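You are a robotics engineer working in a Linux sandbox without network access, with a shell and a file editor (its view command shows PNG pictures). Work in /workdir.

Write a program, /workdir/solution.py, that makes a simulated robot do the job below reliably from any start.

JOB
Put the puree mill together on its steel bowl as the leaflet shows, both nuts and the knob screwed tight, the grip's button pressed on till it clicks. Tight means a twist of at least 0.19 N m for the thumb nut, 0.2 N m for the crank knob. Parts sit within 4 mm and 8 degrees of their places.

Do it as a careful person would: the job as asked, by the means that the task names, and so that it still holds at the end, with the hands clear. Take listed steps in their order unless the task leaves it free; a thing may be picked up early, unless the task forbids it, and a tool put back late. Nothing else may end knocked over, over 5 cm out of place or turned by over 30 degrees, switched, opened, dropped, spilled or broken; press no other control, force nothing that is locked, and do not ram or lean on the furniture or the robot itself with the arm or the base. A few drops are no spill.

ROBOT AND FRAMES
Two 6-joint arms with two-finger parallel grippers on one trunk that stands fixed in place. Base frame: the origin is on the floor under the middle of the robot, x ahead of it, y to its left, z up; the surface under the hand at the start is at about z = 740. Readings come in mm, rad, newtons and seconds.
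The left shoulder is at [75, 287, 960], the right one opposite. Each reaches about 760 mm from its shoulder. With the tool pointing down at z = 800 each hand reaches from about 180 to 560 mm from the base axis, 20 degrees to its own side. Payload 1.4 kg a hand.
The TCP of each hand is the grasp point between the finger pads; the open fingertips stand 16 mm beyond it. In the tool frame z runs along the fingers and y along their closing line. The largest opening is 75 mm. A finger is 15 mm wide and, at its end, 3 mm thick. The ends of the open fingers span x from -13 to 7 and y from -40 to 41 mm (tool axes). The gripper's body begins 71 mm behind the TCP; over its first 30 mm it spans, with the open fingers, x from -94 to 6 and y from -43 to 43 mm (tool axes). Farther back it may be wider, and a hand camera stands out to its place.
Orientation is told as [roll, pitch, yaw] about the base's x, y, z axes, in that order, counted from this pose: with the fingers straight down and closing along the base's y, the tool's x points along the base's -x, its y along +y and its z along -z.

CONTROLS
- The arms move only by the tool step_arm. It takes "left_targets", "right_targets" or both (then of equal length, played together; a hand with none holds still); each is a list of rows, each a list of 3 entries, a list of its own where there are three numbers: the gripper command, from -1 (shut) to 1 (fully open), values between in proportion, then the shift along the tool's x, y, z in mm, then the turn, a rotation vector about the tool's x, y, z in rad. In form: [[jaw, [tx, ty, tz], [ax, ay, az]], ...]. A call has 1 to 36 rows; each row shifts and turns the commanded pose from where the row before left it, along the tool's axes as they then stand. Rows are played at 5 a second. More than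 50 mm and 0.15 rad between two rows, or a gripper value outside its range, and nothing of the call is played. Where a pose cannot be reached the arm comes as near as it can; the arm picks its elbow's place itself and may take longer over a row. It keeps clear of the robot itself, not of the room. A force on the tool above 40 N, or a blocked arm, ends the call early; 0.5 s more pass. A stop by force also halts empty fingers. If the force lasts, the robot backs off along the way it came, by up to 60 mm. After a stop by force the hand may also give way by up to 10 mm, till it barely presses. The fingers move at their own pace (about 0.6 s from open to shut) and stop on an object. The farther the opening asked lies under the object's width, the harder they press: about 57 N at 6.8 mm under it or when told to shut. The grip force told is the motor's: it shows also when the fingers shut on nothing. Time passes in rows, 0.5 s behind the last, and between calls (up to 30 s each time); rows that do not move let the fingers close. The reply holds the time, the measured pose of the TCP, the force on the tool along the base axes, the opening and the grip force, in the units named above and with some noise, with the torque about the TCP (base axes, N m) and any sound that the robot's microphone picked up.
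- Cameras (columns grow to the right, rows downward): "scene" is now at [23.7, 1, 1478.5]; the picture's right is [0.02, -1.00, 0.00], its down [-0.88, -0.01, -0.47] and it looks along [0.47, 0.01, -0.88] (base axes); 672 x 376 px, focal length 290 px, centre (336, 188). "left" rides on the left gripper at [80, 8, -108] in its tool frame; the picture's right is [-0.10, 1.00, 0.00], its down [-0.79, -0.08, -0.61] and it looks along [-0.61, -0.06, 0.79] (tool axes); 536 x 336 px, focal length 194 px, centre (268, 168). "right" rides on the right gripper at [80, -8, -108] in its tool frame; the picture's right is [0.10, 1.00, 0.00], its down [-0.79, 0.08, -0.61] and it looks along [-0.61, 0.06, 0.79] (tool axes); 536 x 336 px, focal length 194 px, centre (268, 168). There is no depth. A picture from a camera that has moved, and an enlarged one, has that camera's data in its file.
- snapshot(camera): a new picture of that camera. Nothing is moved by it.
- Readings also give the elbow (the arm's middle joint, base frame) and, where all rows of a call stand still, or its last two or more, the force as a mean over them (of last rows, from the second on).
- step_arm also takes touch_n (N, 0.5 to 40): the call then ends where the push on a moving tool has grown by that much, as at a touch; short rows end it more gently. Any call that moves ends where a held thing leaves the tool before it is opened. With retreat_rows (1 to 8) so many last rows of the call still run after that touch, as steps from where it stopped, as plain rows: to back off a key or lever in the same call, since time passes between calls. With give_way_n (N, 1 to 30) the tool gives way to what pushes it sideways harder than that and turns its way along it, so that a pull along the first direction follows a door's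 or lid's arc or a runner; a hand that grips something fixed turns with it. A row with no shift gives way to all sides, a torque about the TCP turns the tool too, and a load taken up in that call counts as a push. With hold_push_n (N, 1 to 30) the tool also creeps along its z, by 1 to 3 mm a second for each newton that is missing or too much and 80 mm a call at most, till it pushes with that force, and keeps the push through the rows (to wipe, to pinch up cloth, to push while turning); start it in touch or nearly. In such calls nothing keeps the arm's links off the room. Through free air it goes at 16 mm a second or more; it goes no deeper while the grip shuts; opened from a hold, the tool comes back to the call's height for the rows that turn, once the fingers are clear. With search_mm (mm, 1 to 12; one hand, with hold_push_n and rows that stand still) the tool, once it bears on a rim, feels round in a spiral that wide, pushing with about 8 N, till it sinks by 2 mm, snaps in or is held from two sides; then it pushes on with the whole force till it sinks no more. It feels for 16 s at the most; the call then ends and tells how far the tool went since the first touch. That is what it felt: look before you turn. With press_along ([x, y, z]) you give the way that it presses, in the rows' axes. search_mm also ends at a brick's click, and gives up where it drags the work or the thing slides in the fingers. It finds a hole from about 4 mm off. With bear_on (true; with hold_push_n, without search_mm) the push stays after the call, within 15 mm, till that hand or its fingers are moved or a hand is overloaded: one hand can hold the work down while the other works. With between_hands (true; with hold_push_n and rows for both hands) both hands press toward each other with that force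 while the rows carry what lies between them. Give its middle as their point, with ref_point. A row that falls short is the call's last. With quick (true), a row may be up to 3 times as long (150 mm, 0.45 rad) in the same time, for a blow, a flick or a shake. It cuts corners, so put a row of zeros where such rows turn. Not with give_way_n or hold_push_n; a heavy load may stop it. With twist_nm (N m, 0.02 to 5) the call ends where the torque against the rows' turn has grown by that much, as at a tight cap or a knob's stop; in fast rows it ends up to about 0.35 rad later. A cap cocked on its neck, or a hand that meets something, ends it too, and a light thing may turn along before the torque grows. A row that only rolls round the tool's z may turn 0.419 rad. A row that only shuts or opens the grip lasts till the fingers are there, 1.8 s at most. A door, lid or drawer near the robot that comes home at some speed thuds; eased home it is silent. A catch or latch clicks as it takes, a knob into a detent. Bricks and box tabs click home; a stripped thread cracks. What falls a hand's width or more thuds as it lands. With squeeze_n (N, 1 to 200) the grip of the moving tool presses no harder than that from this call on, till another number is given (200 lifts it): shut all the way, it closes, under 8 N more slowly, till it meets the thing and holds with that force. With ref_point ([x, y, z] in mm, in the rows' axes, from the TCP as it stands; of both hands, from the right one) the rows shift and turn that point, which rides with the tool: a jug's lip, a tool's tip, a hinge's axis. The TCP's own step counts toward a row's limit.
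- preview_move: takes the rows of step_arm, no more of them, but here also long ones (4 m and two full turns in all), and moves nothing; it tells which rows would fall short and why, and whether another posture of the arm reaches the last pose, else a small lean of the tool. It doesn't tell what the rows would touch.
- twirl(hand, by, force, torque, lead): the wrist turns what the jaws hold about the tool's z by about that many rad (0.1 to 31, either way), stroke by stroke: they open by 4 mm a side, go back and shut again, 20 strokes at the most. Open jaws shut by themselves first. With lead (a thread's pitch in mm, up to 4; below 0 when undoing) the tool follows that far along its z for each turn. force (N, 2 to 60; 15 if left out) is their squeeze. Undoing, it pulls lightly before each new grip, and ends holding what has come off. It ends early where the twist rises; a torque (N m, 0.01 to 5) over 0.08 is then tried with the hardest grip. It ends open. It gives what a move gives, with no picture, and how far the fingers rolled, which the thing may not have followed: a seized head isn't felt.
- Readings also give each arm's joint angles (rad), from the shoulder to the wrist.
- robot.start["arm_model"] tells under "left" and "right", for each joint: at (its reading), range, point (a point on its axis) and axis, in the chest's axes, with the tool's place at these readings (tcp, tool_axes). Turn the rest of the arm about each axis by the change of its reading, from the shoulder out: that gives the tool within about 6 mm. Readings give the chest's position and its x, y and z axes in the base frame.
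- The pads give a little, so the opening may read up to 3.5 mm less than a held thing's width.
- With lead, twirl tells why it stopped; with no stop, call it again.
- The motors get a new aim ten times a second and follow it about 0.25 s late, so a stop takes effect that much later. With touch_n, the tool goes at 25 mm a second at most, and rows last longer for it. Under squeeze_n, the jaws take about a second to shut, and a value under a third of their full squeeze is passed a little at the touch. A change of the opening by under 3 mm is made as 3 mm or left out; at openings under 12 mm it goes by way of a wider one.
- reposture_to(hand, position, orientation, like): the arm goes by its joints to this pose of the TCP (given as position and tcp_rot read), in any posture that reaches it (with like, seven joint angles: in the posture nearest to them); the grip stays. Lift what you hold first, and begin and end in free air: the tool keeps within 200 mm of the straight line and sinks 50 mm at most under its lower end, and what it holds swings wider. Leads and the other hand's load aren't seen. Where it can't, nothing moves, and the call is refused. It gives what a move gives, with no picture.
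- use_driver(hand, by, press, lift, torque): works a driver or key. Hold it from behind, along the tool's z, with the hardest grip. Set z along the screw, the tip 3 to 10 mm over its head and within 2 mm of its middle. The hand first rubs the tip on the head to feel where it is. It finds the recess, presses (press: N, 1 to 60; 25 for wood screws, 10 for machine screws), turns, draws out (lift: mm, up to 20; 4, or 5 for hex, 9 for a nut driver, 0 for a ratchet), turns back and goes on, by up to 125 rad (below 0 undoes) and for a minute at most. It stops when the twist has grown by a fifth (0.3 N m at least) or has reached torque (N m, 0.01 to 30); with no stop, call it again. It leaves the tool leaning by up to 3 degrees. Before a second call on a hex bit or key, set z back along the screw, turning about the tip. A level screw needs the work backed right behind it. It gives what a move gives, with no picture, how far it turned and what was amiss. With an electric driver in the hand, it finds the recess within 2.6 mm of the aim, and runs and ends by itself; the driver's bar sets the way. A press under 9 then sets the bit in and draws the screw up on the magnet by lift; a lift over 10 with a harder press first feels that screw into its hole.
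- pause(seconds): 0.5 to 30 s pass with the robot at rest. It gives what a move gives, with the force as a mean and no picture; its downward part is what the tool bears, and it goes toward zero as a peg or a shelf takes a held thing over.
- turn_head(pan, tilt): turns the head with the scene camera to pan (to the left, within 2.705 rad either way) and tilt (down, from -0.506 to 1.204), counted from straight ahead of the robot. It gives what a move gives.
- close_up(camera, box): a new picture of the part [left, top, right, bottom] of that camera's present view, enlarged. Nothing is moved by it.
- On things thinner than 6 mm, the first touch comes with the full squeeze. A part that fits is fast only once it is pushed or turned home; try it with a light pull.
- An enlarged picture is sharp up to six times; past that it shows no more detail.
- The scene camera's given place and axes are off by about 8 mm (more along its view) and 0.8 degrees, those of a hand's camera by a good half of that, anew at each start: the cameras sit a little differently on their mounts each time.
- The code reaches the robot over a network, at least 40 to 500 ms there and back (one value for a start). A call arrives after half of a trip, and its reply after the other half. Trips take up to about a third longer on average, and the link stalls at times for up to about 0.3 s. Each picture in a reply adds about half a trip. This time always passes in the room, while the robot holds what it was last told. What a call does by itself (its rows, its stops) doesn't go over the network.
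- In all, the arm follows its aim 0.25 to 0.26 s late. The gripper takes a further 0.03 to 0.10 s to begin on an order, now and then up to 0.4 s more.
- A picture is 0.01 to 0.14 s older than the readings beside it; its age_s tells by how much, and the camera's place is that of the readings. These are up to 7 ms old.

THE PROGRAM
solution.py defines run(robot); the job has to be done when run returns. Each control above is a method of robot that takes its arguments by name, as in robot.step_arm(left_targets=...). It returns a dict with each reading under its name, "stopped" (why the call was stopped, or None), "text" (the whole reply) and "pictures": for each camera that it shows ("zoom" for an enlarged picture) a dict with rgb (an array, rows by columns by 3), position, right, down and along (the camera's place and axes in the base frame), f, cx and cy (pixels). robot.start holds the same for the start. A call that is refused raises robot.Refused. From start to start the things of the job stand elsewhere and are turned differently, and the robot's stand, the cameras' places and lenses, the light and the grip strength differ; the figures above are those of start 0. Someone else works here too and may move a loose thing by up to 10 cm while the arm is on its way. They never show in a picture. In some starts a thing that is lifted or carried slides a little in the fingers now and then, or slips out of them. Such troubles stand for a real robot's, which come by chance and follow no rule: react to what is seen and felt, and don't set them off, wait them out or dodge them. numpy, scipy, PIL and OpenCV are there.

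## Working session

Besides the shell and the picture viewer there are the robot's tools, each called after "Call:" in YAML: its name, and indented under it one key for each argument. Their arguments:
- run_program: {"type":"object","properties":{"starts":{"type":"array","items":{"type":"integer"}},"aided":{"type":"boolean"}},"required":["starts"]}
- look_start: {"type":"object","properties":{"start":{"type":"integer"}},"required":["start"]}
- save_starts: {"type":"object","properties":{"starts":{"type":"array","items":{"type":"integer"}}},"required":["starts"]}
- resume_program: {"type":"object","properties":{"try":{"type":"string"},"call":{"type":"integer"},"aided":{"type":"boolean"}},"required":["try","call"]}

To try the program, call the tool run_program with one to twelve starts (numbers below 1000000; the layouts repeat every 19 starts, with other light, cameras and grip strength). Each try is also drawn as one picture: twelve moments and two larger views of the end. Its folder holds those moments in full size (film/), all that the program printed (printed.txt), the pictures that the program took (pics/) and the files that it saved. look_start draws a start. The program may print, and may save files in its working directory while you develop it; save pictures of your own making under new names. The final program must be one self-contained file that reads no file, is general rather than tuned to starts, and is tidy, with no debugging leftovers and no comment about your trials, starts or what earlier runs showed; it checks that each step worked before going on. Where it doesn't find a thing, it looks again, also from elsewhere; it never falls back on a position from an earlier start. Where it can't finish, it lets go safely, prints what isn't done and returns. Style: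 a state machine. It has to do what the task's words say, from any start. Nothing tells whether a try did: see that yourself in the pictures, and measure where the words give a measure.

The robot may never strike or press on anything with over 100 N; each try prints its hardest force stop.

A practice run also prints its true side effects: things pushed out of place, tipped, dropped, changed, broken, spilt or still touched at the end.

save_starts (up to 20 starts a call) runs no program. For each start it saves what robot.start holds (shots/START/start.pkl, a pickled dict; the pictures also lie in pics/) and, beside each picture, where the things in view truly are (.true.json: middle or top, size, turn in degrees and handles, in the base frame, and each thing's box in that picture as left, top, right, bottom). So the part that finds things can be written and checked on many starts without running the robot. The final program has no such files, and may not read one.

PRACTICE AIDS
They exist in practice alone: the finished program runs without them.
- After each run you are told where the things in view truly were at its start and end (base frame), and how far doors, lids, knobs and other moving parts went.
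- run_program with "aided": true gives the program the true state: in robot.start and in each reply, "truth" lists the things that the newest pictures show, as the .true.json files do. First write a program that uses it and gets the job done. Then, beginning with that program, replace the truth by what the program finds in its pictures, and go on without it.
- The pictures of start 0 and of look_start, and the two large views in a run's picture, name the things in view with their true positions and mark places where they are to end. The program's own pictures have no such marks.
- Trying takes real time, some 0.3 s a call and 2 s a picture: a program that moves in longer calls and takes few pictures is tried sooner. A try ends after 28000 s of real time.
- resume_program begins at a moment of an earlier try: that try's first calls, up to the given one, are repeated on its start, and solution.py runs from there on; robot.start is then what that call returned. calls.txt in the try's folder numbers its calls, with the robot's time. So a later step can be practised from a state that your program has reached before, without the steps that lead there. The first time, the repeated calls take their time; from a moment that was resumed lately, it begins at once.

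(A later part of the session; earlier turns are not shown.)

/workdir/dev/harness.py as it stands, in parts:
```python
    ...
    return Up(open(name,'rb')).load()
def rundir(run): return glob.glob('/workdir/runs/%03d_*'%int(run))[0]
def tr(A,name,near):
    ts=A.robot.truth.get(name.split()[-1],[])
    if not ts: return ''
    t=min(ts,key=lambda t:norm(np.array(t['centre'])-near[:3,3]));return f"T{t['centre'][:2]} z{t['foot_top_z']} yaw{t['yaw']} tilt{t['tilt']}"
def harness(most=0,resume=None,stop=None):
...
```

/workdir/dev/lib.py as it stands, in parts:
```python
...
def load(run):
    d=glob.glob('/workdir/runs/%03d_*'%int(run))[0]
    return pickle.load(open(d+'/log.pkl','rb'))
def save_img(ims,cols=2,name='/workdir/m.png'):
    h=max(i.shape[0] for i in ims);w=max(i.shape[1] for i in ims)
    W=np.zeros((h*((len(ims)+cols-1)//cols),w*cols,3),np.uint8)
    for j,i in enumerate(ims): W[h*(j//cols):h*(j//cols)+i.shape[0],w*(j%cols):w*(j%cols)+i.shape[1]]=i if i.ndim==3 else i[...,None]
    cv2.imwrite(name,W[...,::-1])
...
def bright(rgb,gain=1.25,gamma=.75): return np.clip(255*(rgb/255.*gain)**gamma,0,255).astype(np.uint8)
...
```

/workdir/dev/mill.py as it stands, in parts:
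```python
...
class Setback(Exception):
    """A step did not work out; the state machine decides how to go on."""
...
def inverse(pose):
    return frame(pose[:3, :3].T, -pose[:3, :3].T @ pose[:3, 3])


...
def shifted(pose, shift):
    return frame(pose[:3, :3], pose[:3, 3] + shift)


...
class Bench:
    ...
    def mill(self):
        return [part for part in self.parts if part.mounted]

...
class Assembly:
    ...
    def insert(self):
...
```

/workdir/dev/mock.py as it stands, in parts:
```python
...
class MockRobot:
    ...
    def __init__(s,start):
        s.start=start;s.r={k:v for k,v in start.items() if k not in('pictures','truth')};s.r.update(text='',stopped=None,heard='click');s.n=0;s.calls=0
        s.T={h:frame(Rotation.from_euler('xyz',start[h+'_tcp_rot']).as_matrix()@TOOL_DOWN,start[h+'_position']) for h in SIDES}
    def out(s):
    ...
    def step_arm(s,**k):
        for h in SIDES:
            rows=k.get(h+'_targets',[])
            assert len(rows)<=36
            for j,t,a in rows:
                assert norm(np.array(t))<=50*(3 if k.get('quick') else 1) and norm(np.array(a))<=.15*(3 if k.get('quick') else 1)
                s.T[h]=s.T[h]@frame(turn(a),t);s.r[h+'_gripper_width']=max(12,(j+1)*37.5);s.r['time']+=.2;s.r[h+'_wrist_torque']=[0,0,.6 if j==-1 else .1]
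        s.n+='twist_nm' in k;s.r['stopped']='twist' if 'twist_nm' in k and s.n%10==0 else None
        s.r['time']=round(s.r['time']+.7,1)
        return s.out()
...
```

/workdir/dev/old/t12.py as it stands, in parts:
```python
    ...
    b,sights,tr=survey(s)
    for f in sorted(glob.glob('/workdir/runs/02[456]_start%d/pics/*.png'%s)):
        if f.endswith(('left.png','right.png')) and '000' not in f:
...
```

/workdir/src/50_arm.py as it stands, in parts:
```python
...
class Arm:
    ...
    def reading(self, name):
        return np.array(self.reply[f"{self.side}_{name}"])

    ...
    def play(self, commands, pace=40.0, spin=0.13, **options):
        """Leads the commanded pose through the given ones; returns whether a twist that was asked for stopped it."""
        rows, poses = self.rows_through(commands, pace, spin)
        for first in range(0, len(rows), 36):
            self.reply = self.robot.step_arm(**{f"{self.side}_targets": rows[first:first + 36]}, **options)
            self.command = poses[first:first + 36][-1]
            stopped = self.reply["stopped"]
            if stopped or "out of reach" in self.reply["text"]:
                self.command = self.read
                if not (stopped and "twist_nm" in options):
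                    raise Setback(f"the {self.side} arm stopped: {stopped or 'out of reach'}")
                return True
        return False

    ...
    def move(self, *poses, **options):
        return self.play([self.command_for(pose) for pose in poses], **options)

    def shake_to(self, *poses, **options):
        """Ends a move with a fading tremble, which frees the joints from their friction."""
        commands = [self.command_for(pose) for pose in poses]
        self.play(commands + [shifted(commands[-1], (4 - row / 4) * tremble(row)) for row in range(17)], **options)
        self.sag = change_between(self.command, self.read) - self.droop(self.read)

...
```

```bash
cd /workdir && grep -v "likely\|find \|fingers" runs/028_start22/trace.txt | tail -12 | cut -c1-200; echo; grep -v "likely\|find \|fingers\|look" runs/028_start25/trace.txt | cut -c1-220 | head -150
```

```text
19 19 look right 425 [-2.06 -5.88 -3.15  0.68 -0.74 -0.09]
22 21 look right 402 [-5.23  6.69  4.83 -0.61 -0.27 -0.06]
24 24 == SEARCH
24 24 == CHOOSE
24 24 == RELOCATE right right nut 0.3 [390.33   0.71 760.     0.13   0.    -0.     0.  ] [335.     0.   760.     0.26   0.     0.    -0.  ]
29 45 look right 185 [ 0.63 -3.08 -1.92 -0.88 -0.23 -0.21]
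30 45 measure right nut True [(0.75, 229)] [ 0.02 -0.1   0.   -0.   -0.    0.  ] [355.47 -45.11 740.  ] 3.0 T[356.0, -45.0] z[740.0, 754.0] yaw58.0 tilt0
32 50 look right 190 [ 0.68 -0.37  0.1  -0.07  0.04  0.07]
32 50 settle [ 0.64 -0.48  0.14 -0.01 -0.    0.  ]
33 51 grips right True 26 24.4 60.2
34 53 ## Setback: the right arm stopped: stopped in row 5 (right hand): the held thing left the tool; the commanded pose is now the measured one.
34 53 == FINISH right right nut

0 0 == CALIBRATE
24 25 == SEARCH
24 25 == CHOOSE
24 25 == RELOCATE left left nut 0.1 [466.97  -0.79 760.    -0.05   0.     0.     0.  ] [380.    -0.   760.    -0.26   0.     0.     0.  ]
31 50 measure left nut True [(0.76, 229)] [ 0.08 -0.01  0.   -0.   -0.    0.  ] [388.22 -32.16 740.  ] -3.0 T[387.0, -32.0] z[740.0, 754.0] yaw43.0 tilt0
34 59 settle [ 2.   -0.69  2.8  -0.   -0.01 -0.  ]
36 64 settle [ 1.2  -0.76  1.08 -0.01 -0.01  0.01]
38 68 settle [-1.11  1.22 -1.41  0.01  0.01 -0.  ]
39 70 grips left True 26 24.8 54.0
41 78 grips left True 26 24.8 53.9
46 84 == CHOOSE
46 84 == RELOCATE left crank 1.3 [401.24  -0.77 778.     0.18   0.     0.     0.  ] [363.     0.13 778.    -0.39   0.     0.    -0.  ]
50 93 measure crank True [(0.67, 400)] [ 0.05  0.11  0.    0.    0.   -0.13] [338.1   69.74 740.  ] -78.8 T[341.0, 46.0] z[740.0, 794.0] yaw-78.0 tilt0
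52 98 settle [ 1.74 -0.51  1.43 -0.   -0.01  0.  ]
54 102 settle [-0.92 -0.52 -0.76  0.    0.01 -0.  ]
55 104 grips left True 8 6.7 53.8
57 112 grips left True 8 6.7 53.9
62 118 == CHOOSE
62 118 == RELOCATE right knob 4.0 [569.26   0.01 761.06   0.1    0.    -0.42   0.  ] [331.36   0.04 761.06   0.22  -0.    -0.42  -0.  ]
68 133 measure knob True [(0.7, 230)] [ 0.11 -0.08  0.    0.   -0.    0.  ] [ 633.4  -295.11  740.  ] -9.0 T[635.0, -292.0] z[740.0, 754.0] yaw54.0 tilt0
70 137 settle [-0.45 -0.54  0.17  0.    0.   -0.  ]
71 139 grips right True 30 28.3 53.4
73 147 grips right True 30 28.3 54.4
78 152 == CHOOSE
78 152 == FETCH left bowl 2.0 [510.33  -0.48 799.65   0.95  -0.    -0.21  -0.  ] [453.05  -0.75 799.65  -0.03   0.    -0.21   0.  ]
85 168 measure bowl True [(0.61, 596)] [-0.1  -0.03 -0.   -0.   -0.    0.  ] [547.54   9.22 740.  ] -3.0 T[546.0, 11.0] z[740.0, 814.0] yaw-14.0 tilt0
88 178 settle [ 1.5   0.49  0.71 -0.    0.   -0.  ]
90 182 settle [ 0.36  0.24 -0.41  0.   -0.    0.  ]
91 184 grips left True 5.5 4.6 54.2
93 192 grips left True 5.5 4.6 53.3
98 198 == CHECK left bowl
102 198 measure bowl True [(0.56, 1290)] [ 0.51  0.89 -0.   -0.   -0.    0.  ] [350.51 -59.11 740.  ] -75.0 T[350.0, -60.0] z[740.0, 814.0] yaw-85.0 tilt0
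102 198 check bowl [ 0.51  0.89 -0.  ] 0.0 -75.0
102 198 ## The bowl is in place.
102 198 == CHOOSE
102 198 == FETCH left hopper 1.6 [447.38  -0.02 799.12  -1.15   0.18   0.    -0.  ] [431.37  -1.03 859.12  -0.28   0.18  -0.     0.  ]
108 210 measure hopper True [(0.77, 1002)] [ 1.86  1.22  0.    0.   -0.   -1.07] [575.53 310.55 740.  ] 96.8 T[570.0, 312.0] z[740.0, 824.0] yaw97.0 tilt0
111 220 settle [ 1.23  0.13  0.97  0.    0.   -0.  ]
112 221 grips left True 4.5 3.6 54.3
113 223 == ALIGN left hopper
114 230 grips left True 4.5 3.6 54.1
118 230 hold hopper True [(0.62, 1565)] [-1.47 -0.77 -1.68  0.05  0.51 -0.89] [346.08 -58.89 827.87] 89.1 T[346.0, -60.0] z[826.0, 913.0] yaw90.0 tilt1
118 230 measure bowl True [(0.55, 636)] [ 0.6   0.16 -0.23 -0.   -0.   -0.  ] [351.11 -58.95 739.77] -75.0 T[350.0, -60.0] z[740.0, 814.0] yaw-85.0 tilt0
118 230 == INSERT left hopper
120 237 settle [ 1.03 -0.67  1.5  -0.   -0.    0.  ]
122 242 settle [-0.79  0.28 -0.85  0.01  0.    0.  ]
124 246 settle [ 0.74  0.93  0.23  0.   -0.   -0.01]
125 250 down 6.8 9.3
126 253 down -2.7 1.0
127 256 down -3 0.7
127 256 grips left True 4.5 3.6 54.1
130 259 == CHECK left hopper
134 259 measure hopper True [(0.67, 1937)] [-1.34 -0.2  -0.37  0.21 -0.1   0.31] [351.67 -59.03 800.12] 90.5 T[351.0, -60.0] z[800.0, 884.0] yaw91.0 tilt0
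134 259 check hopper [ 0.56 -0.07  0.35] 0.2 0.5
134 259 ## The hopper is in place.
134 259 == CHOOSE
134 259 == FETCH right disc 2.1 [528.04   0.24 769.06   0.12  -0.    -0.42  -0.  ] [374.99   0.68 832.04   0.63  -0.    -0.42  -0.  ]
140 275 measure disc True [(0.62, 383)] [-0.3   0.03 -0.   -0.   -0.    0.  ] [ 576.13 -171.77  740.  ] -9.0 T[576.0, -170.0] z[740.0, 775.0] yaw131.0 tilt0
142 280 settle [-0.75 -0.34 -2.36  0.    0.    0.  ]
144 284 settle [ 1.61  0.28  1.4   0.    0.   -0.  ]
146 289 settle [-2.05  0.1  -2.97  0.    0.    0.  ]
147 290 grips right True 12 11.3 54.7
148 292 == ALIGN right disc
149 298 grips right True 12 11.2 54.0
153 298 hold disc True [(0.53, 565)] [ 0.36  1.35  3.67 -0.02  0.08 -0.03] [353.15 -59.64 890.46] 45.4 T[352.0, -60.0] z[889.0, 927.0] yaw-174.0 tilt1
153 298 measure hopper True [(0.69, 1247)] [ 0.36 -0.32 -0.03  0.   -0.   -0.27] [352.03 -59.35 799.86] 90.2 T[351.0, -60.0] z[800.0, 884.0] yaw91.0 tilt0
153 298 == INSERT right disc
155 304 settle [ 0.9   0.08 -0.25  0.   -0.01 -0.  ]
157 309 settle [-0.35  0.89  1.88  0.    0.    0.  ]
159 313 settle [ 0.35  0.1  -0.76  0.   -0.   -0.  ]
160 317 down 11.8 10.8
161 320 down -1.2 -0.5
162 323 down -3 -1.0
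162 323 grips right True 12 11.2 54.1
165 327 == CHECK right disc
169 327 measure disc True [(0.64, 414)] [ 0.32  0.01  1.15  0.04  0.05 -0.  ] [352.8  -59.25 803.14] 45.0 T[352.0, -60.0] z[803.0, 838.0] yaw-175.0 tilt0
169 327 check disc [0.77 0.1  0.18] 0.1 -45.2
169 327 ## The disc is in place.
169 327 == CHOOSE
169 327 == FETCH right paddle 6.5 [527.86  -0.22 803.06   0.41  -0.    -0.42   0.  ] [375.07   0.69 869.07   0.25   0.    -0.42   0.  ]
173 338 measure paddle True [(0.55, 710)] [-0.    0.23 -0.   -0.    0.    0.19] [ 578.96 -414.82  740.  ] -3.8 T[582.0, -412.0] z[740.0, 836.0] yaw-3.0 tilt0
175 343 settle [ 1.29 -0.15  3.01 -0.   -0.   -0.  ]
177 348 settle [-1.09  0.58 -2.18 -0.    0.    0.  ]
179 352 settle [ 1.16 -0.11  0.87  0.    0.   -0.  ]
180 354 grips right True 12 10.8 54.0
181 355 == ALIGN right paddle
182 363 grips right True 12 10.8 53.8
186 363 hold paddle True [(0.56, 1089)] [-0.47 -0.77  0.35 -0.16 -0.1  -0.56] [349.06 -60.8  886.48] 38.2 T[349.0, -61.0] z[885.0, 983.0] yaw39.0 tilt1
186 363 measure disc True [(0.68, 194)] [-0.22 -0.09  0.18  0.   -0.   -0.  ] [352.58 -59.34 803.19] 45.0 T[352.0, -60.0] z[803.0, 838.0] yaw-175.0 tilt0
186 363 == INSERT right paddle
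188 369 settle [ 1.29  0.3   2.64  0.   -0.01 -0.  ]
190 374 settle [-1.09 -0.84 -1.96 -0.   -0.    0.  ]
192 378 settle [ 0.57  0.79  1.07  0.01 -0.   -0.  ]
193 382 down 25.6 25.3
194 385 down 13.3 13.5
195 388 down -3 0.2
195 388 grips right True 12 10.8 53.9
198 392 == CHECK right paddle
202 392 measure paddle True [(0.62, 1260)] [-0.15 -0.37  0.16 -0.22 -0.07  0.54] [352.79 -59.45 806.54] 39.6 T[352.0, -60.0] z[806.0, 902.0] yaw40.0 tilt0
202 392 check paddle [ 0.21 -0.12  0.35] 0.2 -179.2
202 392 ## The paddle is in place.
202 392 == CHOOSE
202 392 == FETCH left spring 2.0 [398.6   -0.5  759.9    0.02  -0.    -0.21   0.  ] [461.88  -0.89 864.01  -0.52   0.    -0.21   0.  ]
208 405 measure spring True [(0.4, 293), (0.4, 293)] [-0.31 -0.24  0.    0.   -0.   -0.  ] [412.19 109.37 740.  ] 3.0 T[409.0, 110.0] z[740.0, 755.0] yaw-75.0 tilt0
210 410 settle [-0.78 -0.2  -1.39  0.    0.   -0.01]
211 411 grips left True 18 17.9 54.1
212 413 == ALIGN left spring
213 420 grips left True 18 17.9 53.9
217 420 hold spring True [(0.51, 336)] [ 0.24  0.11  1.64 -1.38 -0.08 -0.02] [352.35 -59.02 918.92] -50.3 T[351.0, -60.0] z[918.0, 934.0] yaw-128.0 tilt0
217 420 measure paddle True [(0.58, 686)] [ 0.14 -0.18  0.08 -0.    0.   -0.37] [352.94 -59.63 806.39] 39.2 T[352.0, -60.0] z[806.0, 902.0] yaw40.0 tilt0
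217 420 == INSERT left spring
219 425 settle [ 1.39 -0.39  1.69 -0.01  0.    0.  ]
221 430 settle [-1.53  0.13 -2.59  0.    0.01  0.  ]
223 434 settle [ 1.25 -0.15  1.57 -0.   -0.    0.  ]
224 438 down 40.1 39.2
225 441 down 27.2 27.4
226 444 down -2.6 0.3
227 448 down -3 0.0
227 448 grips left True 18 17.9 54.2
230 451 == CHECK left spring
234 451 measure spring True [(0.51, 484)] [ 0.   -0.01  1.37 -0.38 -0.62  0.  ] [352.95 -59.35 845.61] -50.7 T[352.0, -60.0] z[844.0, 859.0] yaw-128.0 tilt0
234 451 check spring [0.01 0.28 1.42] 0.7 -89.9
234 451 ## The spring is in place.
234 451 == CHOOSE
234 451 == FETCH right collar 0.3 [418.58   0.02 757.3   -0.07   0.     0.    -0.  ] [378.87   0.69 876.49   0.78   0.     0.     0.  ]
240 466 measure collar True [(0.64, 296)] [-0.06  0.02  0.    0.   -0.   -0.  ] [ 478.44 -291.7   740.  ] -3.0 T[480.0, -290.0] z[740.0, 746.0] yaw92.0 tilt0
242 471 settle [-0.57  0.77 -0.51  0.    0.   -0.  ]
243 472 grips right True 25.5 24.9 53.7
244 474 == ALIGN right collar
245 482 grips right True 25.5 24.9 53.6
249 482 hold collar True [(0.65, 391)] [ 0.07  0.9   0.28  1.12 -0.45  0.01] [352.65 -58.37 919.21] 84.4 T[352.0, -59.0] z[919.0, 925.0] yaw179.0 tilt0
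249 482 measure paddle True [(0.58, 863)] [-0.59  1.21  0.04 -0.    0.   -0.01] [352.35 -58.42 806.43] 39.2 T[351.0, -59.0] z[806.0, 902.0] yaw40.0 tilt0
249 482 == INSERT right collar
251 487 settle [-0.24 -0.75 -1.57  0.   -0.    0.  ]
253 492 settle [-0.39 -0.55 -1.15 -0.01  0.01 -0.  ]
255 496 settle [ 1.18  0.22  1.73  0.01 -0.   -0.  ]
256 500 down 25.2 23.1
257 503 down 11.1 10.7
258 506 down -3 -0.5
258 506 grips right True 25.5 24.9 53.9
261 510 == CHECK right collar
265 510 measure collar True [(0.65, 414)] [ 0.52 -1.    0.4   0.1   0.15 -0.  ] [352.77 -59.04 859.09] 84.2 T[352.0, -59.0] z[859.0, 865.0] yaw179.0 tilt0
265 510 check collar [ 0.41 -0.62 -0.14] 0.2 45.0
265 510 ## The collar is in place.
265 510 == CHOOSE
265 510 == FETCH left bar 4.5 [325.73  -0.35 771.9   -1.25  -0.    -0.21  -0.  ] [478.25  -0.92 883.75  -0.65  -0.    -0.21  -0.  ]
271 525 measure bar True [(0.88, 346)] [ 0.05  0.07 -0.    0.   -0.    0.03] [366.23 207.69 754.  ] 88.0 T[362.0, 207.0] z[754.0, 760.0] yaw-91.0 tilt0
273 530 settle [ 1.03  0.69  0.79  0.   -0.   -0.  ]
274 531 grips left True 26 25.1 53.9
275 533 == ALIGN left bar
```

```bash
cd /workdir/dev && cat > hist.py <<'E'
"""hist.py 028/25 name... : changes of the true state"""
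import pickle,sys,glob,numpy as np
d=glob.glob('/workdir/runs/'+sys.argv[1].replace('/','_start'))[0];L=pickle.load(open(d+'/log.pkl','rb'));seen={}
for n,name,k,r in L:
    for t in r.get('truth') or []:
        if any(w in t['name'] for w in sys.argv[2:]):
            key=np.array([*t['centre'],t['tilt']/2,t['yaw']/3]);old=seen.setdefault(t['name'],[])
            if all(np.abs(key-o).max()>1.5 for o in old[-(3 if 'nut' in t['name'] else 1):]): print(n,r.get('time'),t['name'],t['centre'],t['yaw'],t['tilt'],t['foot_top_z']);old.append(key)
E
cat > calls.py <<'E'
"""calls.py 028/25 a b"""
import pickle,sys,glob,numpy as np
np.set_printoptions(precision=2,suppress=True,linewidth=200)
d=glob.glob('/workdir/runs/'+sys.argv[1].replace('/','_start'))[0];L=pickle.load(open(d+'/log.pkl','rb'))
for n,name,k,r in L:
    if int(sys.argv[2])<=n<=int(sys.argv[3]) and name=='step_arm':
        h='left' if 'left_targets' in k else 'right';rows=k[h+'_targets']
        print(n,r['time'],h[0],len(rows),'jaw %.0f'%((rows[-1][0]+1)*37.5),np.array(r[h+'_position']),np.array(r[h+'_tcp_rot']),'F',np.array(r[h+'_ft_force']),'T',np.array(r[h+'_wrist_torque']),r[h+'_gripper_width'],r[h+'_gripper_force'],r.get('heard') or '',(r['stopped'] or '')[:70])
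E
python3 hist.py 028/25 nut; python3 calls.py 028/25 39 46; python3 hist.py 028/32 bowl hopper; python3 calls.py 028/22 33 34;  grep -v "likely\|find \|fingers\|look" ../runs/028_start32/trace.txt | cut -c1-220 | tail -32
```

```text
1 4.4 thumb nut [387.0, -32.0, 747.0] 43.0 0 [740.0, 754.0]
1 4.4 thumb nut [454.0, -346.0, 747.0] -147.0 0 [740.0, 754.0]
40 71.4 thumb nut [385.0, -31.0, 767.0] 43.0 1 [760.0, 774.0]
41 78.5 thumb nut [438.0, 299.0, 769.0] 76.0 0 [762.0, 776.0]
43 80.7 thumb nut [439.0, 299.0, 759.0] 76.0 1 [751.0, 766.0]
43 80.7 thumb nut [454.0, -346.0, 747.0] -147.0 0 [740.0, 754.0]
45 83.1 thumb nut [456.0, 295.0, 753.0] 76.0 90 [740.0, 766.0]
39 69.8 l 1 jaw 0 [379.1 -38.4 760. ] [ 0.   -0.03 -0.74] F [-2.   1.7  1. ] T [-0.04  0.03 -0.04] 24.8 54.0  
40 71.4 l 5 jaw 0 [378.  -35.7 779.8] [ 0.   -0.01 -0.74] F [-6.7  6.6  0.1] T [-0.02 -0.04  0.01] 24.8 54.4  
41 78.5 l 32 jaw 0 [435.4 298.3 779.3] [ 0.01 -0.03 -0.16] F [0.7 0.3 0.1] T [-0.02  0.02  0.  ] 24.8 53.9  
43 80.7 l 6 jaw 0 [436.8 298.6 768.1] [ 0.01 -0.03 -0.16] F [-0.3 -0.7  5.6] T [ 0.06 -0.45  0.03] 24.8 53.8  
44 82.1 l 4 jaw 0 [437.4 298.5 769.1] [ 0.01 -0.04 -0.16] F [-0.8 -0.1  2. ] T [ 0.04 -0.11  0.02] 24.8 54.2  
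45 83.1 l 1 jaw 42 [437.4 298.2 769.4] [ 0.01 -0.04 -0.16] F [-0.5 -0.2  1.8] T [ 0.09 -0.22 -0.01] 41.7 0.0  
46 84.1 l 2 jaw 42 [434.3 298.7 788.3] [ 0.01 -0.03 -0.16] F [ 1.   0.1 -2. ] T [ 0.01 -0.01 -0.01] 41.9 0.0  
1 4.6 mill bowl [586.0, -82.0, 777.0] -174.0 0 [740.0, 814.0]
1 4.6 mill hopper [594.0, 151.0, 782.0] 9.0 0 [740.0, 824.0]
86 165.2 mill bowl [589.0, -82.0, 779.0] -177.0 1 [740.0, 817.0]
87 167.4 mill bowl [585.0, -85.0, 790.0] -177.0 2 [750.0, 830.0]
88 173.3 mill bowl [342.0, -75.0, 779.0] -157.0 2 [739.0, 819.0]
90 175.4 mill bowl [345.0, -73.0, 779.0] -157.0 1 [739.0, 818.0]
92 178.4 mill bowl [344.0, -73.0, 777.0] -157.0 0 [740.0, 814.0]
107 205.3 mill hopper [596.0, 152.0, 783.0] 10.0 1 [740.0, 826.0]
108 207.1 mill hopper [593.0, 153.0, 800.0] 10.0 1 [756.0, 844.0]
109 215.2 mill hopper [345.0, -75.0, 871.0] -86.0 1 [827.0, 916.0]
115 222.8 mill hopper [344.0, -74.0, 861.0] -90.0 1 [818.0, 904.0]
117 227.3 mill hopper [343.0, -72.0, 858.0] -90.0 0 [816.0, 901.0]
119 231.9 mill hopper [345.0, -74.0, 861.0] -90.0 0 [819.0, 904.0]
121 235.4 mill hopper [344.0, -73.0, 850.0] -90.0 0 [807.0, 892.0]
122 238.6 mill hopper [344.0, -73.0, 842.0] -90.0 0 [800.0, 885.0]
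154 298.8 mill bowl [360.0, -65.0, 777.0] -172.0 0 [740.0, 814.0]
154 298.8 mill hopper [359.0, -65.0, 842.0] -109.0 0 [800.0, 884.0]
157 307.1 mill hopper [359.0, -66.0, 842.0] -128.0 0 [800.0, 884.0]
159 308.8 mill bowl [383.0, -49.0, 779.0] -176.0 2 [739.0, 819.0]
159 308.8 mill hopper [380.0, -50.0, 845.0] -121.0 3 [797.0, 892.0]
160 315.6 mill bowl [400.0, -72.0, 777.0] 161.0 0 [740.0, 814.0]
160 315.6 mill hopper [347.0, -70.0, 856.0] -26.0 3 [808.0, 903.0]
163 320.7 mill hopper [342.0, -70.0, 854.0] -27.0 9 [794.0, 915.0]
164 327.5 mill hopper [346.0, -71.0, 856.0] -26.0 2 [810.0, 901.0]
166 331.3 mill hopper [342.0, -72.0, 854.0] -27.0 22 [770.0, 938.0]
33 50.9 r 1 jaw 0 [356.4 -42.3 761.2] [0.   0.   0.84] F [0.8 0.5 1.1] T [ 0.04 -0.02 -0.01] 24.4 60.2  
34 52.8 r 5 jaw 0 [355.5 -44.1 780.8] [0.   0.01 0.84] F [ 0.3  0.2 -1. ] T [ 0.02 -0.03  0.  ] 0.0 43.3  stopped in row 5 (right hand): the held thing left the tool; the comma
125 242 == CHECK left hopper
129 242 measure hopper True [(0.75, 2112)] [ 0.46  0.29  0.23 -0.05 -0.04  0.14] [340.22 -73.8  800.13] 90.1 T[344.0, -73.0] z[800.0, 884.0] yaw-90.0 tilt0
129 242 check hopper [ 0.35 -0.21  0.07] 0.1 0.1
129 242 ## The hopper is in place.
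129 242 == CHOOSE
129 242 == FETCH right disc 1.1 [445.63   0.14 768.9    0.12   0.    -0.21   0.  ] [358.59   0.68 832.08   0.63   0.    -0.21   0.  ]
135 256 measure disc True [(0.71, 375)] [-0.07 -0.03  0.    0.   -0.   -0.  ] [ 502.85 -235.56  740.  ] -0.0 T[507.0, -234.0] z[740.0, 775.0] yaw-175.0 tilt0
137 261 settle [ 0.87  1.23  1.24  0.   -0.   -0.  ]
139 266 settle [ 0.23 -0.93 -0.1   0.   -0.    0.  ]
140 267 grips right True 12 11.0 58.7
141 269 == ALIGN right disc
142 277 grips right True 12 11.0 59.0
146 277 hold disc True [(0.65, 563)] [-0.01 -0.05  0.87 -0.07  0.08  0.05] [337.63 -73.75 884.81] 60.2 T[341.0, -73.0] z[884.0, 920.0] yaw-115.0 tilt1
146 277 measure hopper True [(0.73, 1309)] [ 0.16 -0.07 -0.08 -0.   -0.    0.04] [340.38 -73.86 800.  ] 90.1 T[344.0, -73.0] z[800.0, 884.0] yaw-90.0 tilt0
146 277 == INSERT right disc
148 283 settle [ 0.64 -1.04  0.53 -0.   -0.    0.  ]
150 288 settle [-0.69  0.74 -0.15 -0.   -0.   -0.  ]
152 292 settle [-0.36 -0.97 -0.81  0.    0.   -0.  ]
153 296 down 11.7 13.7
154 299 down 1.7 8.0
155 299 stuck 8.4
158 307 stuck 12.4
161 319 down -2.5 8.8
162 319 stuck 8.5
165 328 stuck 8.7
165 328 grips right True 12 11.0 59.3
166 331 == ALIGN right disc
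167 336 grips right True 12 11.0 59.1
171 336 hold disc True [(0.46, 520)] [ 0.76  1.5   6.68  0.52 -1.04  0.04] [339.72 -70.27 894.52] 60.1 T[343.0, -71.0] z[892.0, 933.0] yaw-117.0 tilt2
171 336 measure hopper False [(0.13, 1289), (0.11, 1336)] [0. 0. 0. 0. 0. 0.] [340.38 -73.86 800.  ] 90.1 T[342.0, -71.0] z[774.0, 933.0] yaw-24.0 tilt19
171 336 ## Setback: the hopper is no longer where it was seen.
171 336 == FINISH right disc
```

```bash
cd /workdir/dev && python3 calls.py 028/32 151 160; ls ../runs/028_start32/pics | grep png | sed -n '/^14[3-9]\|^15/p' | tr '\n' ' '; python3 - <<'E'
from lib import *
d='/workdir/runs/028_start32/pics/'
ims=[cv2.imread(f)[...,::-1] for n in (144,146,153,156) for f in glob.glob(d+'%03d_*.png'%n)]
save_img([bright(i) for i in ims],2)
E
```

```text
151 292.1 r 18 jaw 0 [346.4 -69.7 856.6] [-0.04 -0.2   1.36] F [-0.5  0.  -0.4] T [-0.03 -0.03  0.02] 11.0 59.1  
153 295.6 r 13 jaw 0 [347.1 -68.3 846.5] [-0.04 -0.21  1.36] F [-1.3 -0.2 -0.5] T [-0.01  0.   -0.02] 11.0 58.6  
154 298.8 r 13 jaw 0 [359.1 -60.3 840.8] [-0.07 -0.24  1.37] F [1.5 0.4 0.9] T [ 0.04 -0.05  0.02] 11.0 59.3  
156 300.3 r 3 jaw 0 [358.3 -60.9 846.8] [-0.07 -0.24  1.37] F [ 1.8  0.8 -1.2] T [-0.05 -0.01  0.01] 11.0 58.5  
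157 307.1 r 31 jaw 0 [358.  -60.1 844.5] [-0.08 -0.24  1.37] F [ 2.1 -0.7  4.4] T [-0.02  0.21  0.03] 11.0 59.0  
159 308.8 r 4 jaw 0 [372.3 -49.8 862.5] [-0.13 -0.29  1.39] F [ 3.9  2.2 -0.7] T [ 0.08 -0.04  0.02] 11.0 59.0  
160 315.6 r 31 jaw 0 [348.9 -66.2 841.5] [-0.05 -0.21  1.36] F [-0.7 -0.7 -1.2] T [-0.02 -0.04  0.07] 11.0 59.2  
143_left.png 146_left.png 152_left.png 153_zoom.png 154_right.png 155_zoom.png 
```

View /workdir/m.png

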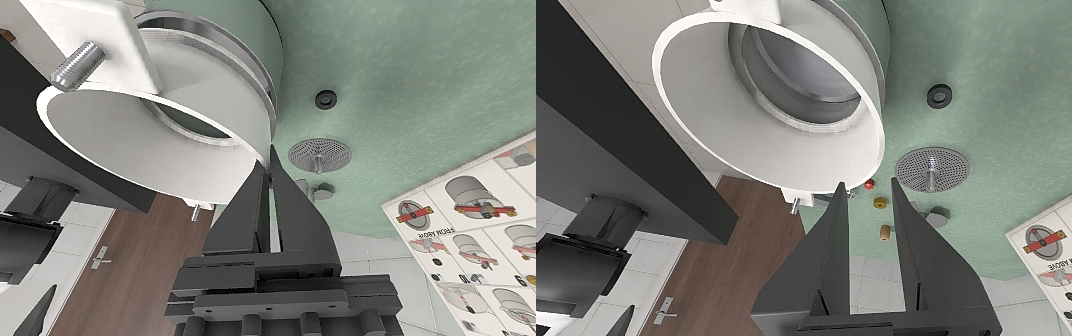

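```bash
cd /workdir/runs/028_start32 && head -c 1500 calls.txt; echo; tail -5 calls.txt | cut -c1-200; ls pics | grep png | tail -22 | tr '\n' ' '; ls film
```

```text
1 4.6 s step_arm
2 8.2 s step_arm
3 9.5 s turn_head
4 9.6 s snapshot
5 9.7 s close_up
6 9.8 s close_up
7 9.9 s close_up
8 10.0 s close_up
9 10.2 s close_up
10 10.3 s close_up
11 13.6 s step_arm
12 13.7 s snapshot
13 14.1 s close_up
14 16.1 s step_arm
15 16.2 s snapshot
16 16.9 s close_up
17 19.1 s step_arm
18 21.4 s step_arm
19 21.5 s snapshot
20 22.0 s close_up
21 24.1 s step_arm
22 24.2 s snapshot
23 24.8 s close_up
24 26.8 s step_arm
25 41.0 s step_arm
26 41.0 s snapshot
27 43.6 s step_arm
28 43.6 s snapshot
29 46.9 s step_arm
30 47.7 s step_arm
31 49.3 s step_arm
32 56.8 s step_arm
33 56.8 s snapshot
34 57.2 s close_up
35 61.6 s step_arm
36 65.8 s step_arm
37 65.9 s snapshot
38 67.1 s step_arm
39 68.7 s step_arm
40 75.4 s step_arm
41 75.4 s snapshot
42 77.6 s step_arm
43 78.6 s step_arm
44 79.6 s step_arm
45 80.8 s step_arm
46 82.0 s step_arm
47 88.4 s step_arm
48 88.5 s snapshot
49 88.8 s close_up
50 93.2 s step_arm
51 93.3 s snapshot
52 97.7 s step_arm
53 97.8 s snapshot
54 98.9 s step_arm
55 100.5 s step_arm
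56 107.2 s step_arm
57 107.4 s snapshot
58 109.7 s step_arm
59 110.5 s step_arm
60 111.5 s step_arm
61 112.5 s step_arm
62 114.3 s step_arm
63 121.1 s step_arm
64 121.2 s snapshot
65 121.6 s close_up
66 126.5 s step_arm
67 126.5 s snapshot
68 127.8 s step_arm
69 129.3 s step_arm
70 135.4 s step_arm
71 135.5 s snapshot
72 137.7 s step_arm
73 138.5 s step_arm
74 139.6 s step_arm
75 141.4 s step_arm
76 143.8 s step_arm
77 149.4 s step_arm
78 149.5 s snapshot
79 149.9 
167 335.7 s step_arm
168 335.8 s snapshot
169 336.1 s close_up
170 336.2 s snapshot
171 336.6 s close_up
153_zoom.png 154_right.png 155_zoom.png 161_right.png 162_zoom.png 165_right.png 167_right.png 172_left.png 173_zoom.png 174_right.png 175_zoom.png 177_right.png 179_right.png 182_right.png 185_right.png 188_right.png 193_right.png 197_right.png 200_left.png 201_zoom.png 202_right.png 203_zoom.png 00_0s.png
01_16s.png
02_41s.png
03_66s.png
04_88s.png
05_114s.png
06_144s.png
07_173s.png
08_205s.png
09_247s.png
10_292s.png
11_337s.png
```

```bash
cd /workdir/dev && cat > pics.py <<'E'
"""pics.py 028/32 call... : the pictures of these calls"""
from lib import *
d=glob.glob('/workdir/runs/'+sys.argv[1].replace('/','_start'))[0]
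calls=[int(l.split()[0]) for l in open(d+'/calls.txt') if 'snapshot' in l or 'close_up' in l]
files=[f for f in sorted(glob.glob(d+'/pics/*.png'),key=lambda f:int(os.path.basename(f).split('_')[0]))]
m=dict(zip(calls[::-1],files[::-1]));ims=[]
for n in map(int,sys.argv[2:]):
    im=np.ascontiguousarray(bright(cv2.imread(m[n])[...,::-1]));im=cv2.resize(im,(536,int(536*im.shape[0]/im.shape[1])),interpolation=cv2.INTER_AREA);cv2.putText(im,str(n),(3,14),0,.5,(255,255,0));ims.append(im)
save_img(ims,min(len(ims),3 if len(ims)!=4 else 2))
E
python3 pics.py 028/32 143 144 152 155
```

```text
(no output)
```

View /workdir/m.png

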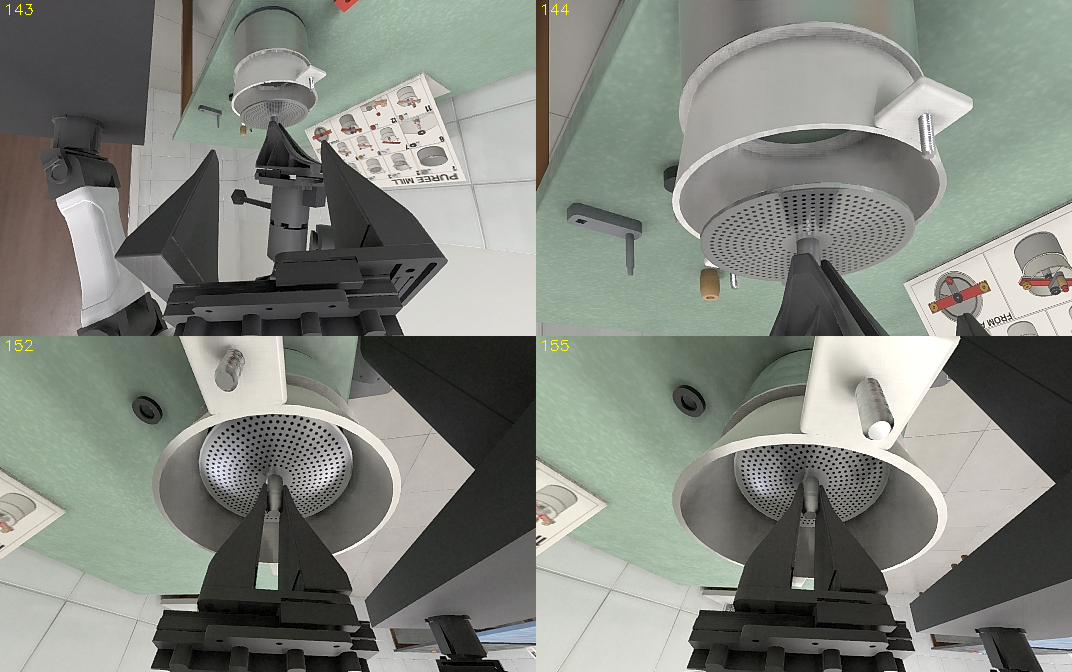

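```bash
cd /workdir/dev && python3 - <<'E'
import pickle,numpy as np
np.set_printoptions(precision=2,suppress=True,linewidth=200)
L=pickle.load(open('/workdir/runs/028_start32/log.pkl','rb'))
for n,name,k,r in L:
    if 149<=n<=167 and name=='step_arm':
        t={t['name']:t for t in r.get('truth',[])}
        f=lambda x:(t[x]['centre'],t[x]['yaw'],t[x]['tilt']) if x in t else None
        print(n,np.array(r['right_position']),f('sieve disc'),f('mill hopper'),np.array(r['right_joint angles']),np.sum([x[1] for x in k['right_targets']],0))
print([r['text'] for n,_,_,r in L if n==159][0][:900])
E
```

```text
149 [346.2 -68.4 857.2] ([343.0, -73.0, 845.0], -115.0, 0) ([344.0, -73.0, 842.0], -90.0, 0) [ 0.71  0.42  0.    1.8   0.74  1.48 -0.64] [-0.69  0.97  0.76]
151 [346.4 -69.7 856.6] ([343.0, -74.0, 844.0], -115.0, 0) ([344.0, -73.0, 842.0], -90.0, 0) [ 0.7   0.42  0.    1.8   0.74  1.48 -0.64] [ 0.6  -0.78 -0.16]
153 [347.1 -68.3 846.5] ([344.0, -73.0, 834.0], -115.0, 0) ([344.0, -73.0, 842.0], -90.0, 0) [ 0.71  0.43  0.    1.83  0.69  1.48 -0.64] [ 1.49  0.37 12.15]
154 [359.1 -60.3 840.8] ([358.0, -67.0, 832.0], -120.0, 6) ([359.0, -65.0, 842.0], -109.0, 0) [ 0.71  0.45  0.    1.82  0.63  1.48 -0.64] [2.07 0.36 9.91]
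156 [358.3 -60.9 846.8] ([357.0, -68.0, 837.0], -120.0, 6) ([359.0, -65.0, 842.0], -109.0, 0) [ 0.71  0.44  0.    1.81  0.66  1.48 -0.64] [ -3.15   1.32 -11.04]
157 [358.  -60.1 844.5] ([357.0, -67.0, 836.0], -118.0, 6) ([359.0, -66.0, 842.0], -128.0, 0) [ 0.71  0.44  0.    1.83  0.64  1.49 -0.64] [ 2.25  0.37 10.88]
159 [372.3 -49.8 862.5] ([373.0, -54.0, 858.0], -117.0, 10) ([380.0, -50.0, 845.0], -121.0, 3) [ 0.71  0.42  0.    1.79  0.63  1.49 -0.65] [ -2.77  -0.68 -14.55]
160 [348.9 -66.2 841.5] ([347.0, -70.0, 837.0], -117.0, 3) ([347.0, -70.0, 856.0], -26.0, 3) [ 0.71  0.44  0.    1.83  0.67  1.48 -0.64] [ 2.26  0.37 10.88]
161 [349.7 -66.5 840.8] ([347.0, -70.0, 837.0], -117.0, 3) ([347.0, -70.0, 856.0], -26.0, 2) [ 0.71  0.44  0.    1.84  0.66  1.48 -0.64] [1.84 0.3  8.83]
163 [349.3 -68.2 846.6] ([346.0, -71.0, 842.0], -117.0, 2) ([342.0, -70.0, 854.0], -27.0, 9) [ 0.71  0.44  0.    1.81  0.7   1.48 -0.64] [ -2.85  -2.15 -16.18]
164 [349.7 -66.4 841.1] ([347.0, -71.0, 837.0], -117.0, 3) ([346.0, -71.0, 856.0], -26.0, 2) [ 0.71  0.44  0.    1.83  0.67  1.48 -0.64] [ 2.25  0.37 10.89]
166 [344.4 -67.4 914.2] ([342.0, -70.0, 909.0], -117.0, 2) ([342.0, -72.0, 854.0], -27.0, 22) [ 0.71  0.36  0.    1.64  0.97  1.46 -0.64] [-17.19  -2.13 -81.42]
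167 [345.7 -68.  917.5] ([343.0, -71.0, 912.0], -117.0, 2) ([342.0, -71.0, 854.0], -24.0, 19) [ 0.71  0.36  0.    1.64  0.97  1.47 -0.64] [-0. -0. -0.]
time: 308.8
left_position: [230.2, 75.8, 992.5]
left_tcp_rot: [-0.087, -0.701, -0.852]
left_ft_force: [0.7, 0.3, -0.5]
left_wrist_torque: [-0.03, -0.02, -0.02]
left_gripper_width: 74.9
left_gripper_force: 0.1
left_joint angles: [0.876, -0.442, 0.0, 2.232, 0.646, 1.499, 0.019]
left_elbow: [0.9, 371.0, 1199.1]
right_position: [372.3, -49.8, 862.5]
right_tcp_rot: [-0.128, -0.292, 1.386]
right_ft_force: [3.9, 2.2, -0.7]
right_wrist_torque: [0.08, -0.04, 0.02]
right_gripper_width: 11.0
right_gripper_force: 59.0
right_joint angles: [0.709, 0.421, 0.0, 1.787, 0.627, 1.491, -0.648]
right_elbow: [157.1, -217.0, 1201.0]
right joints allow a turn about the tool's z of: [2.793, -1.396]
chest position: [0.0, -0.1, 960.0]
chest axes: [[1.0, 0.0, -0.0001], [0.0, 1.0, 0.0], [0.0001, 0.0, 1.0]]
head pan, tilt: [0.0, 1.051]
```

```bash
cd /workdir && ls runs/028_start32/ck | grep "^s01[45]" ; cat > solution.py <<'E'
import sys; sys.path.insert(0,'/workdir/dev')
from harness import *
def tt(A):
    T=A.robot.truth;return [(T[n][0]['centre'],T[n][0]['yaw'],T[n][0]['tilt']) for n in('disc','hopper')]
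_wd=mill.work_down
def wd(b,arm,seat):
    A=types.SimpleNamespace(robot=b.robot);_p=arm.play
    def play(*a,**k):
        r=_p(*a,**k);print(b.robot.n,arm.reading('position'),arm.reading('ft_force'),*tt(A));return r
    arm.play=play
    for i,off in enumerate([(0,0),(0,0),(1.5,0),(0,1.5),(-1.5,0)]):
        s=shifted(seat,np.r_[off,0]);ok=_wd(b,arm,s);print(ok)
        if not ok: break
        arm.shake_to(shifted(s,24*UP)@inverse(arm.hold),pace=5)
    raise KeyError
mill.work_down=wd
run=harness(resume=('/workdir/runs/028_start32',146))
E
```

```text
s0141_ALIGN.pkl
s0146_INSERT.pkl
```

Call:
resume_program:
  try: "028_start32"
  call: 146
  aided: true

```text
start 32: the program ran to its end; ended at 336 s after 21 calls; force stops 0; side effects: mill sieve is still touched; picture: runs/029_start32/film.png
truly, at the start (base frame, mm): mill bowl middle [586.0, -82.0, 777.0], turned -174.0 degrees; mill hopper middle [594.0, 151.0, 782.0], turned 9.0 degrees; sieve disc middle [507.0, -234.0, 757.0], turned -175.0 degrees; mill paddle middle [631.0, -472.0, 788.0], turned 90.0 degrees; mill spring middle [417.0, -73.0, 747.0], turned -80.0 degrees; thrust collar middle [470.0, -106.0, 743.0], turned -106.0 degrees; cross bar middle [394.0, 139.0, 757.0], turned -95.0 degrees; mill crank middle [328.0, -380.0, 767.0], turned -10.0 degrees; wooden grip middle [481.0, -465.0, 757.0], turned 172.0 degrees; thumb nut middle [350.0, -84.0, 747.0], turned 103.0 degrees; thumb nut middle [322.0, 135.0, 747.0], turned 126.0 degrees; crank knob middle [360.0, -271.0, 747.0], turned 105.0 degrees; grip button middle [418.0, -291.0, 747.0], turned 66.0 degrees; bar rest middle [394.0, 139.0, 747.0], turned -95.0 degrees
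truly, at the end (base frame, mm): mill bowl middle [339.0, -63.0, 777.0], turned -152.0 degrees; mill hopper middle [340.0, -63.0, 850.0], turned -90.0 degrees; sieve disc middle [344.0, -63.0, 844.0], turned -114.0 degrees; mill paddle middle [537.0, -374.0, 788.0], turned 120.0 degrees; mill spring middle [388.0, -329.0, 747.0], turned -134.0 degrees; thrust collar middle [470.0, -106.0, 743.0], turned -106.0 degrees; cross bar middle [394.0, 139.0, 757.0], turned -95.0 degrees; mill crank middle [328.0, -380.0, 767.0], turned -10.0 degrees; wooden grip middle [481.0, -465.0, 757.0], turned 172.0 degrees; thumb nut middle [447.0, -345.0, 747.0], turned 73.0 degrees; thumb nut middle [322.0, 135.0, 747.0], turned 126.0 degrees; crank knob middle [360.0, -271.0, 747.0], turned 105.0 degrees; grip button middle [418.0, -291.0, 747.0], turned 66.0 degrees; bar rest middle [394.0, 139.0, 747.0], turned -95.0 degrees
153 [348.3 -69.1 846. ] [-5.  -5.3 -1.8] ([345.0, -73.0, 834.0], -115.0, 1) ([344.0, -73.0, 842.0], -90.0, 0)
154 [340.  -69.6 834.5] [-3.4 -2.8 -1. ] ([336.0, -74.0, 825.0], -120.0, 2) ([336.0, -74.0, 843.0], -89.0, 0)
155 [338.8 -65.7 830.2] [-2.7  0.2 -1.3] ([335.0, -67.0, 825.0], -114.0, 2) ([334.0, -66.0, 842.0], -83.0, 0)
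True
156 [342.  -60.1 859. ] [-2.6  0.7  0.1] ([338.0, -59.0, 855.0], -113.0, 2) ([333.0, -58.0, 849.0], -88.0, 20)
157 [343.4 -61.2 852.3] [-4.9  1.9  0.5] ([340.0, -60.0, 848.0], -114.0, 1) ([335.0, -61.0, 851.0], -88.0, 19)
159 [344.2 -62.7 854.9] [-0.8  4.2 -1.5] ([340.0, -61.0, 850.0], -114.0, 1) ([337.0, -59.0, 850.0], -91.0, 20)
160 [345.5 -62.3 850.9] [-2.3  3.7  1.6] ([342.0, -61.0, 847.0], -114.0, 1) ([338.0, -61.0, 851.0], -90.0, 18)
162 [345.3 -63.6 853.8] [-5.8 -1.6 -2.3] ([342.0, -63.0, 849.0], -114.0, 1) ([339.0, -60.0, 849.0], -92.0, 19)
163 [346.8 -63.  849.5] [-3.1  2.   0.7] ([343.0, -62.0, 845.0], -114.0, 0) ([339.0, -62.0, 849.0], -90.0, 18)
165 [346.6 -64.8 853. ] [ 2.3  7.4 -0.8] ([343.0, -64.0, 848.0], -114.0, 1) ([339.0, -62.0, 849.0], -91.0, 19)
166 [347.7 -63.5 848.8] [-2.4  2.2  1.9] ([344.0, -63.0, 844.0], -114.0, 0) ([340.0, -63.0, 850.0], -90.0, 17)
False
Traceback (most recent call last):
  File "/workdir/dev/harness.py", line 87, in run
    try: A.run(state)
         ~~~~~^^^^^^^
  File "/workdir/dev/mill.py", line 1925, in run
    state = getattr(self, state.name.lower())()
  File "/workdir/dev/harness.py", line 64, in h
    return g(a)
  File "/workdir/dev/mill.py", line 2047, in insert
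    home = work_down(bench, arm, seat)
  File "solution.py", line 15, in wd
    raise KeyError
KeyError

end call 167 t336 mounted 2 cpu 3
```

```bash
cd /workdir/dev && ls ../runs/029_start32 ../runs/029_start32/pics | tr '\n' ' '; python3 - <<'E'
from lib import *
im=cv2.imread('/workdir/runs/029_start32/film.png')[...,::-1];print(im.shape)
fs=sorted(glob.glob('/workdir/runs/029_start32/pics/*.png'))
h=im.shape[0];big=im[int(h*.58):]
big=cv2.resize(big,(1072,int(1072*big.shape[0]/big.shape[1])),interpolation=cv2.INTER_AREA)
save_img([big,np.hstack([bright(cv2.imread(f)[...,::-1]) for f in fs[-2:]])],1)
E
```

```text
../runs/029_start32: calls.txt ck film film.png log.pkl pics printed.txt solution.py trace.txt  ../runs/029_start32/pics: 176_zoom.json 176_zoom.png 178_right.json 178_right.png 180_right.json 180_right.png 182_right.json 182_right.png 190_right.json 190_right.png 193_right.json 193_right.png 197_right.json 197_right.png 200_right.json 200_right.png (1000, 1280, 3)
```

View /workdir/m.png

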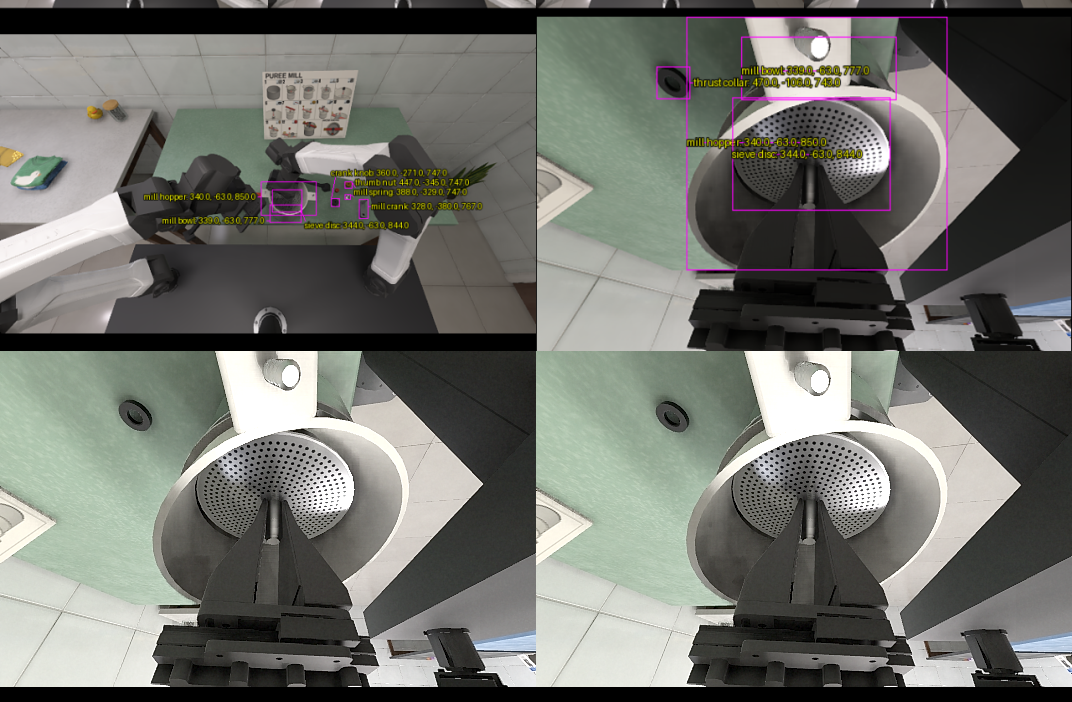

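```bash
cd /workdir && cat > solution.py <<'E'
import sys; sys.path.insert(0,'/workdir/dev')
from harness import *
def tt(A):
    T=A.robot.truth;return [(T[n][0]['centre'],T[n][0]['yaw'],T[n][0]['tilt']) for n in('disc','hopper')]
def wd(b,arm,seat):
    A=types.SimpleNamespace(robot=b.robot);_p=arm.play
    def play(*a,**k):
        r=_p(*a,**k);print(b.robot.t,arm.reading('position'),arm.reading('ft_force'),arm.reading('gripper_width'),*tt(A));return r
    arm.play=play
    T=lambda z,x=0,y=0:shifted(seat,(x,y,z))@inverse(arm.hold)
    for i in range(2): arm.shake_to(T(30))
    for z in (18,12,8,4,0,-3): arm.move(T(z),pace=2)
    for x,y in ((3,0),(0,3),(-3,0),(0,-3),(8,0),(0,0)): arm.move(T(-3,x,y),pace=2)
    for z in (10,25): arm.move(T(z),pace=2)
    raise Setback('x')
mill.work_down=wd
run=harness(resume=('/workdir/runs/028_start32',146))
E
```

```text
(no output)
```

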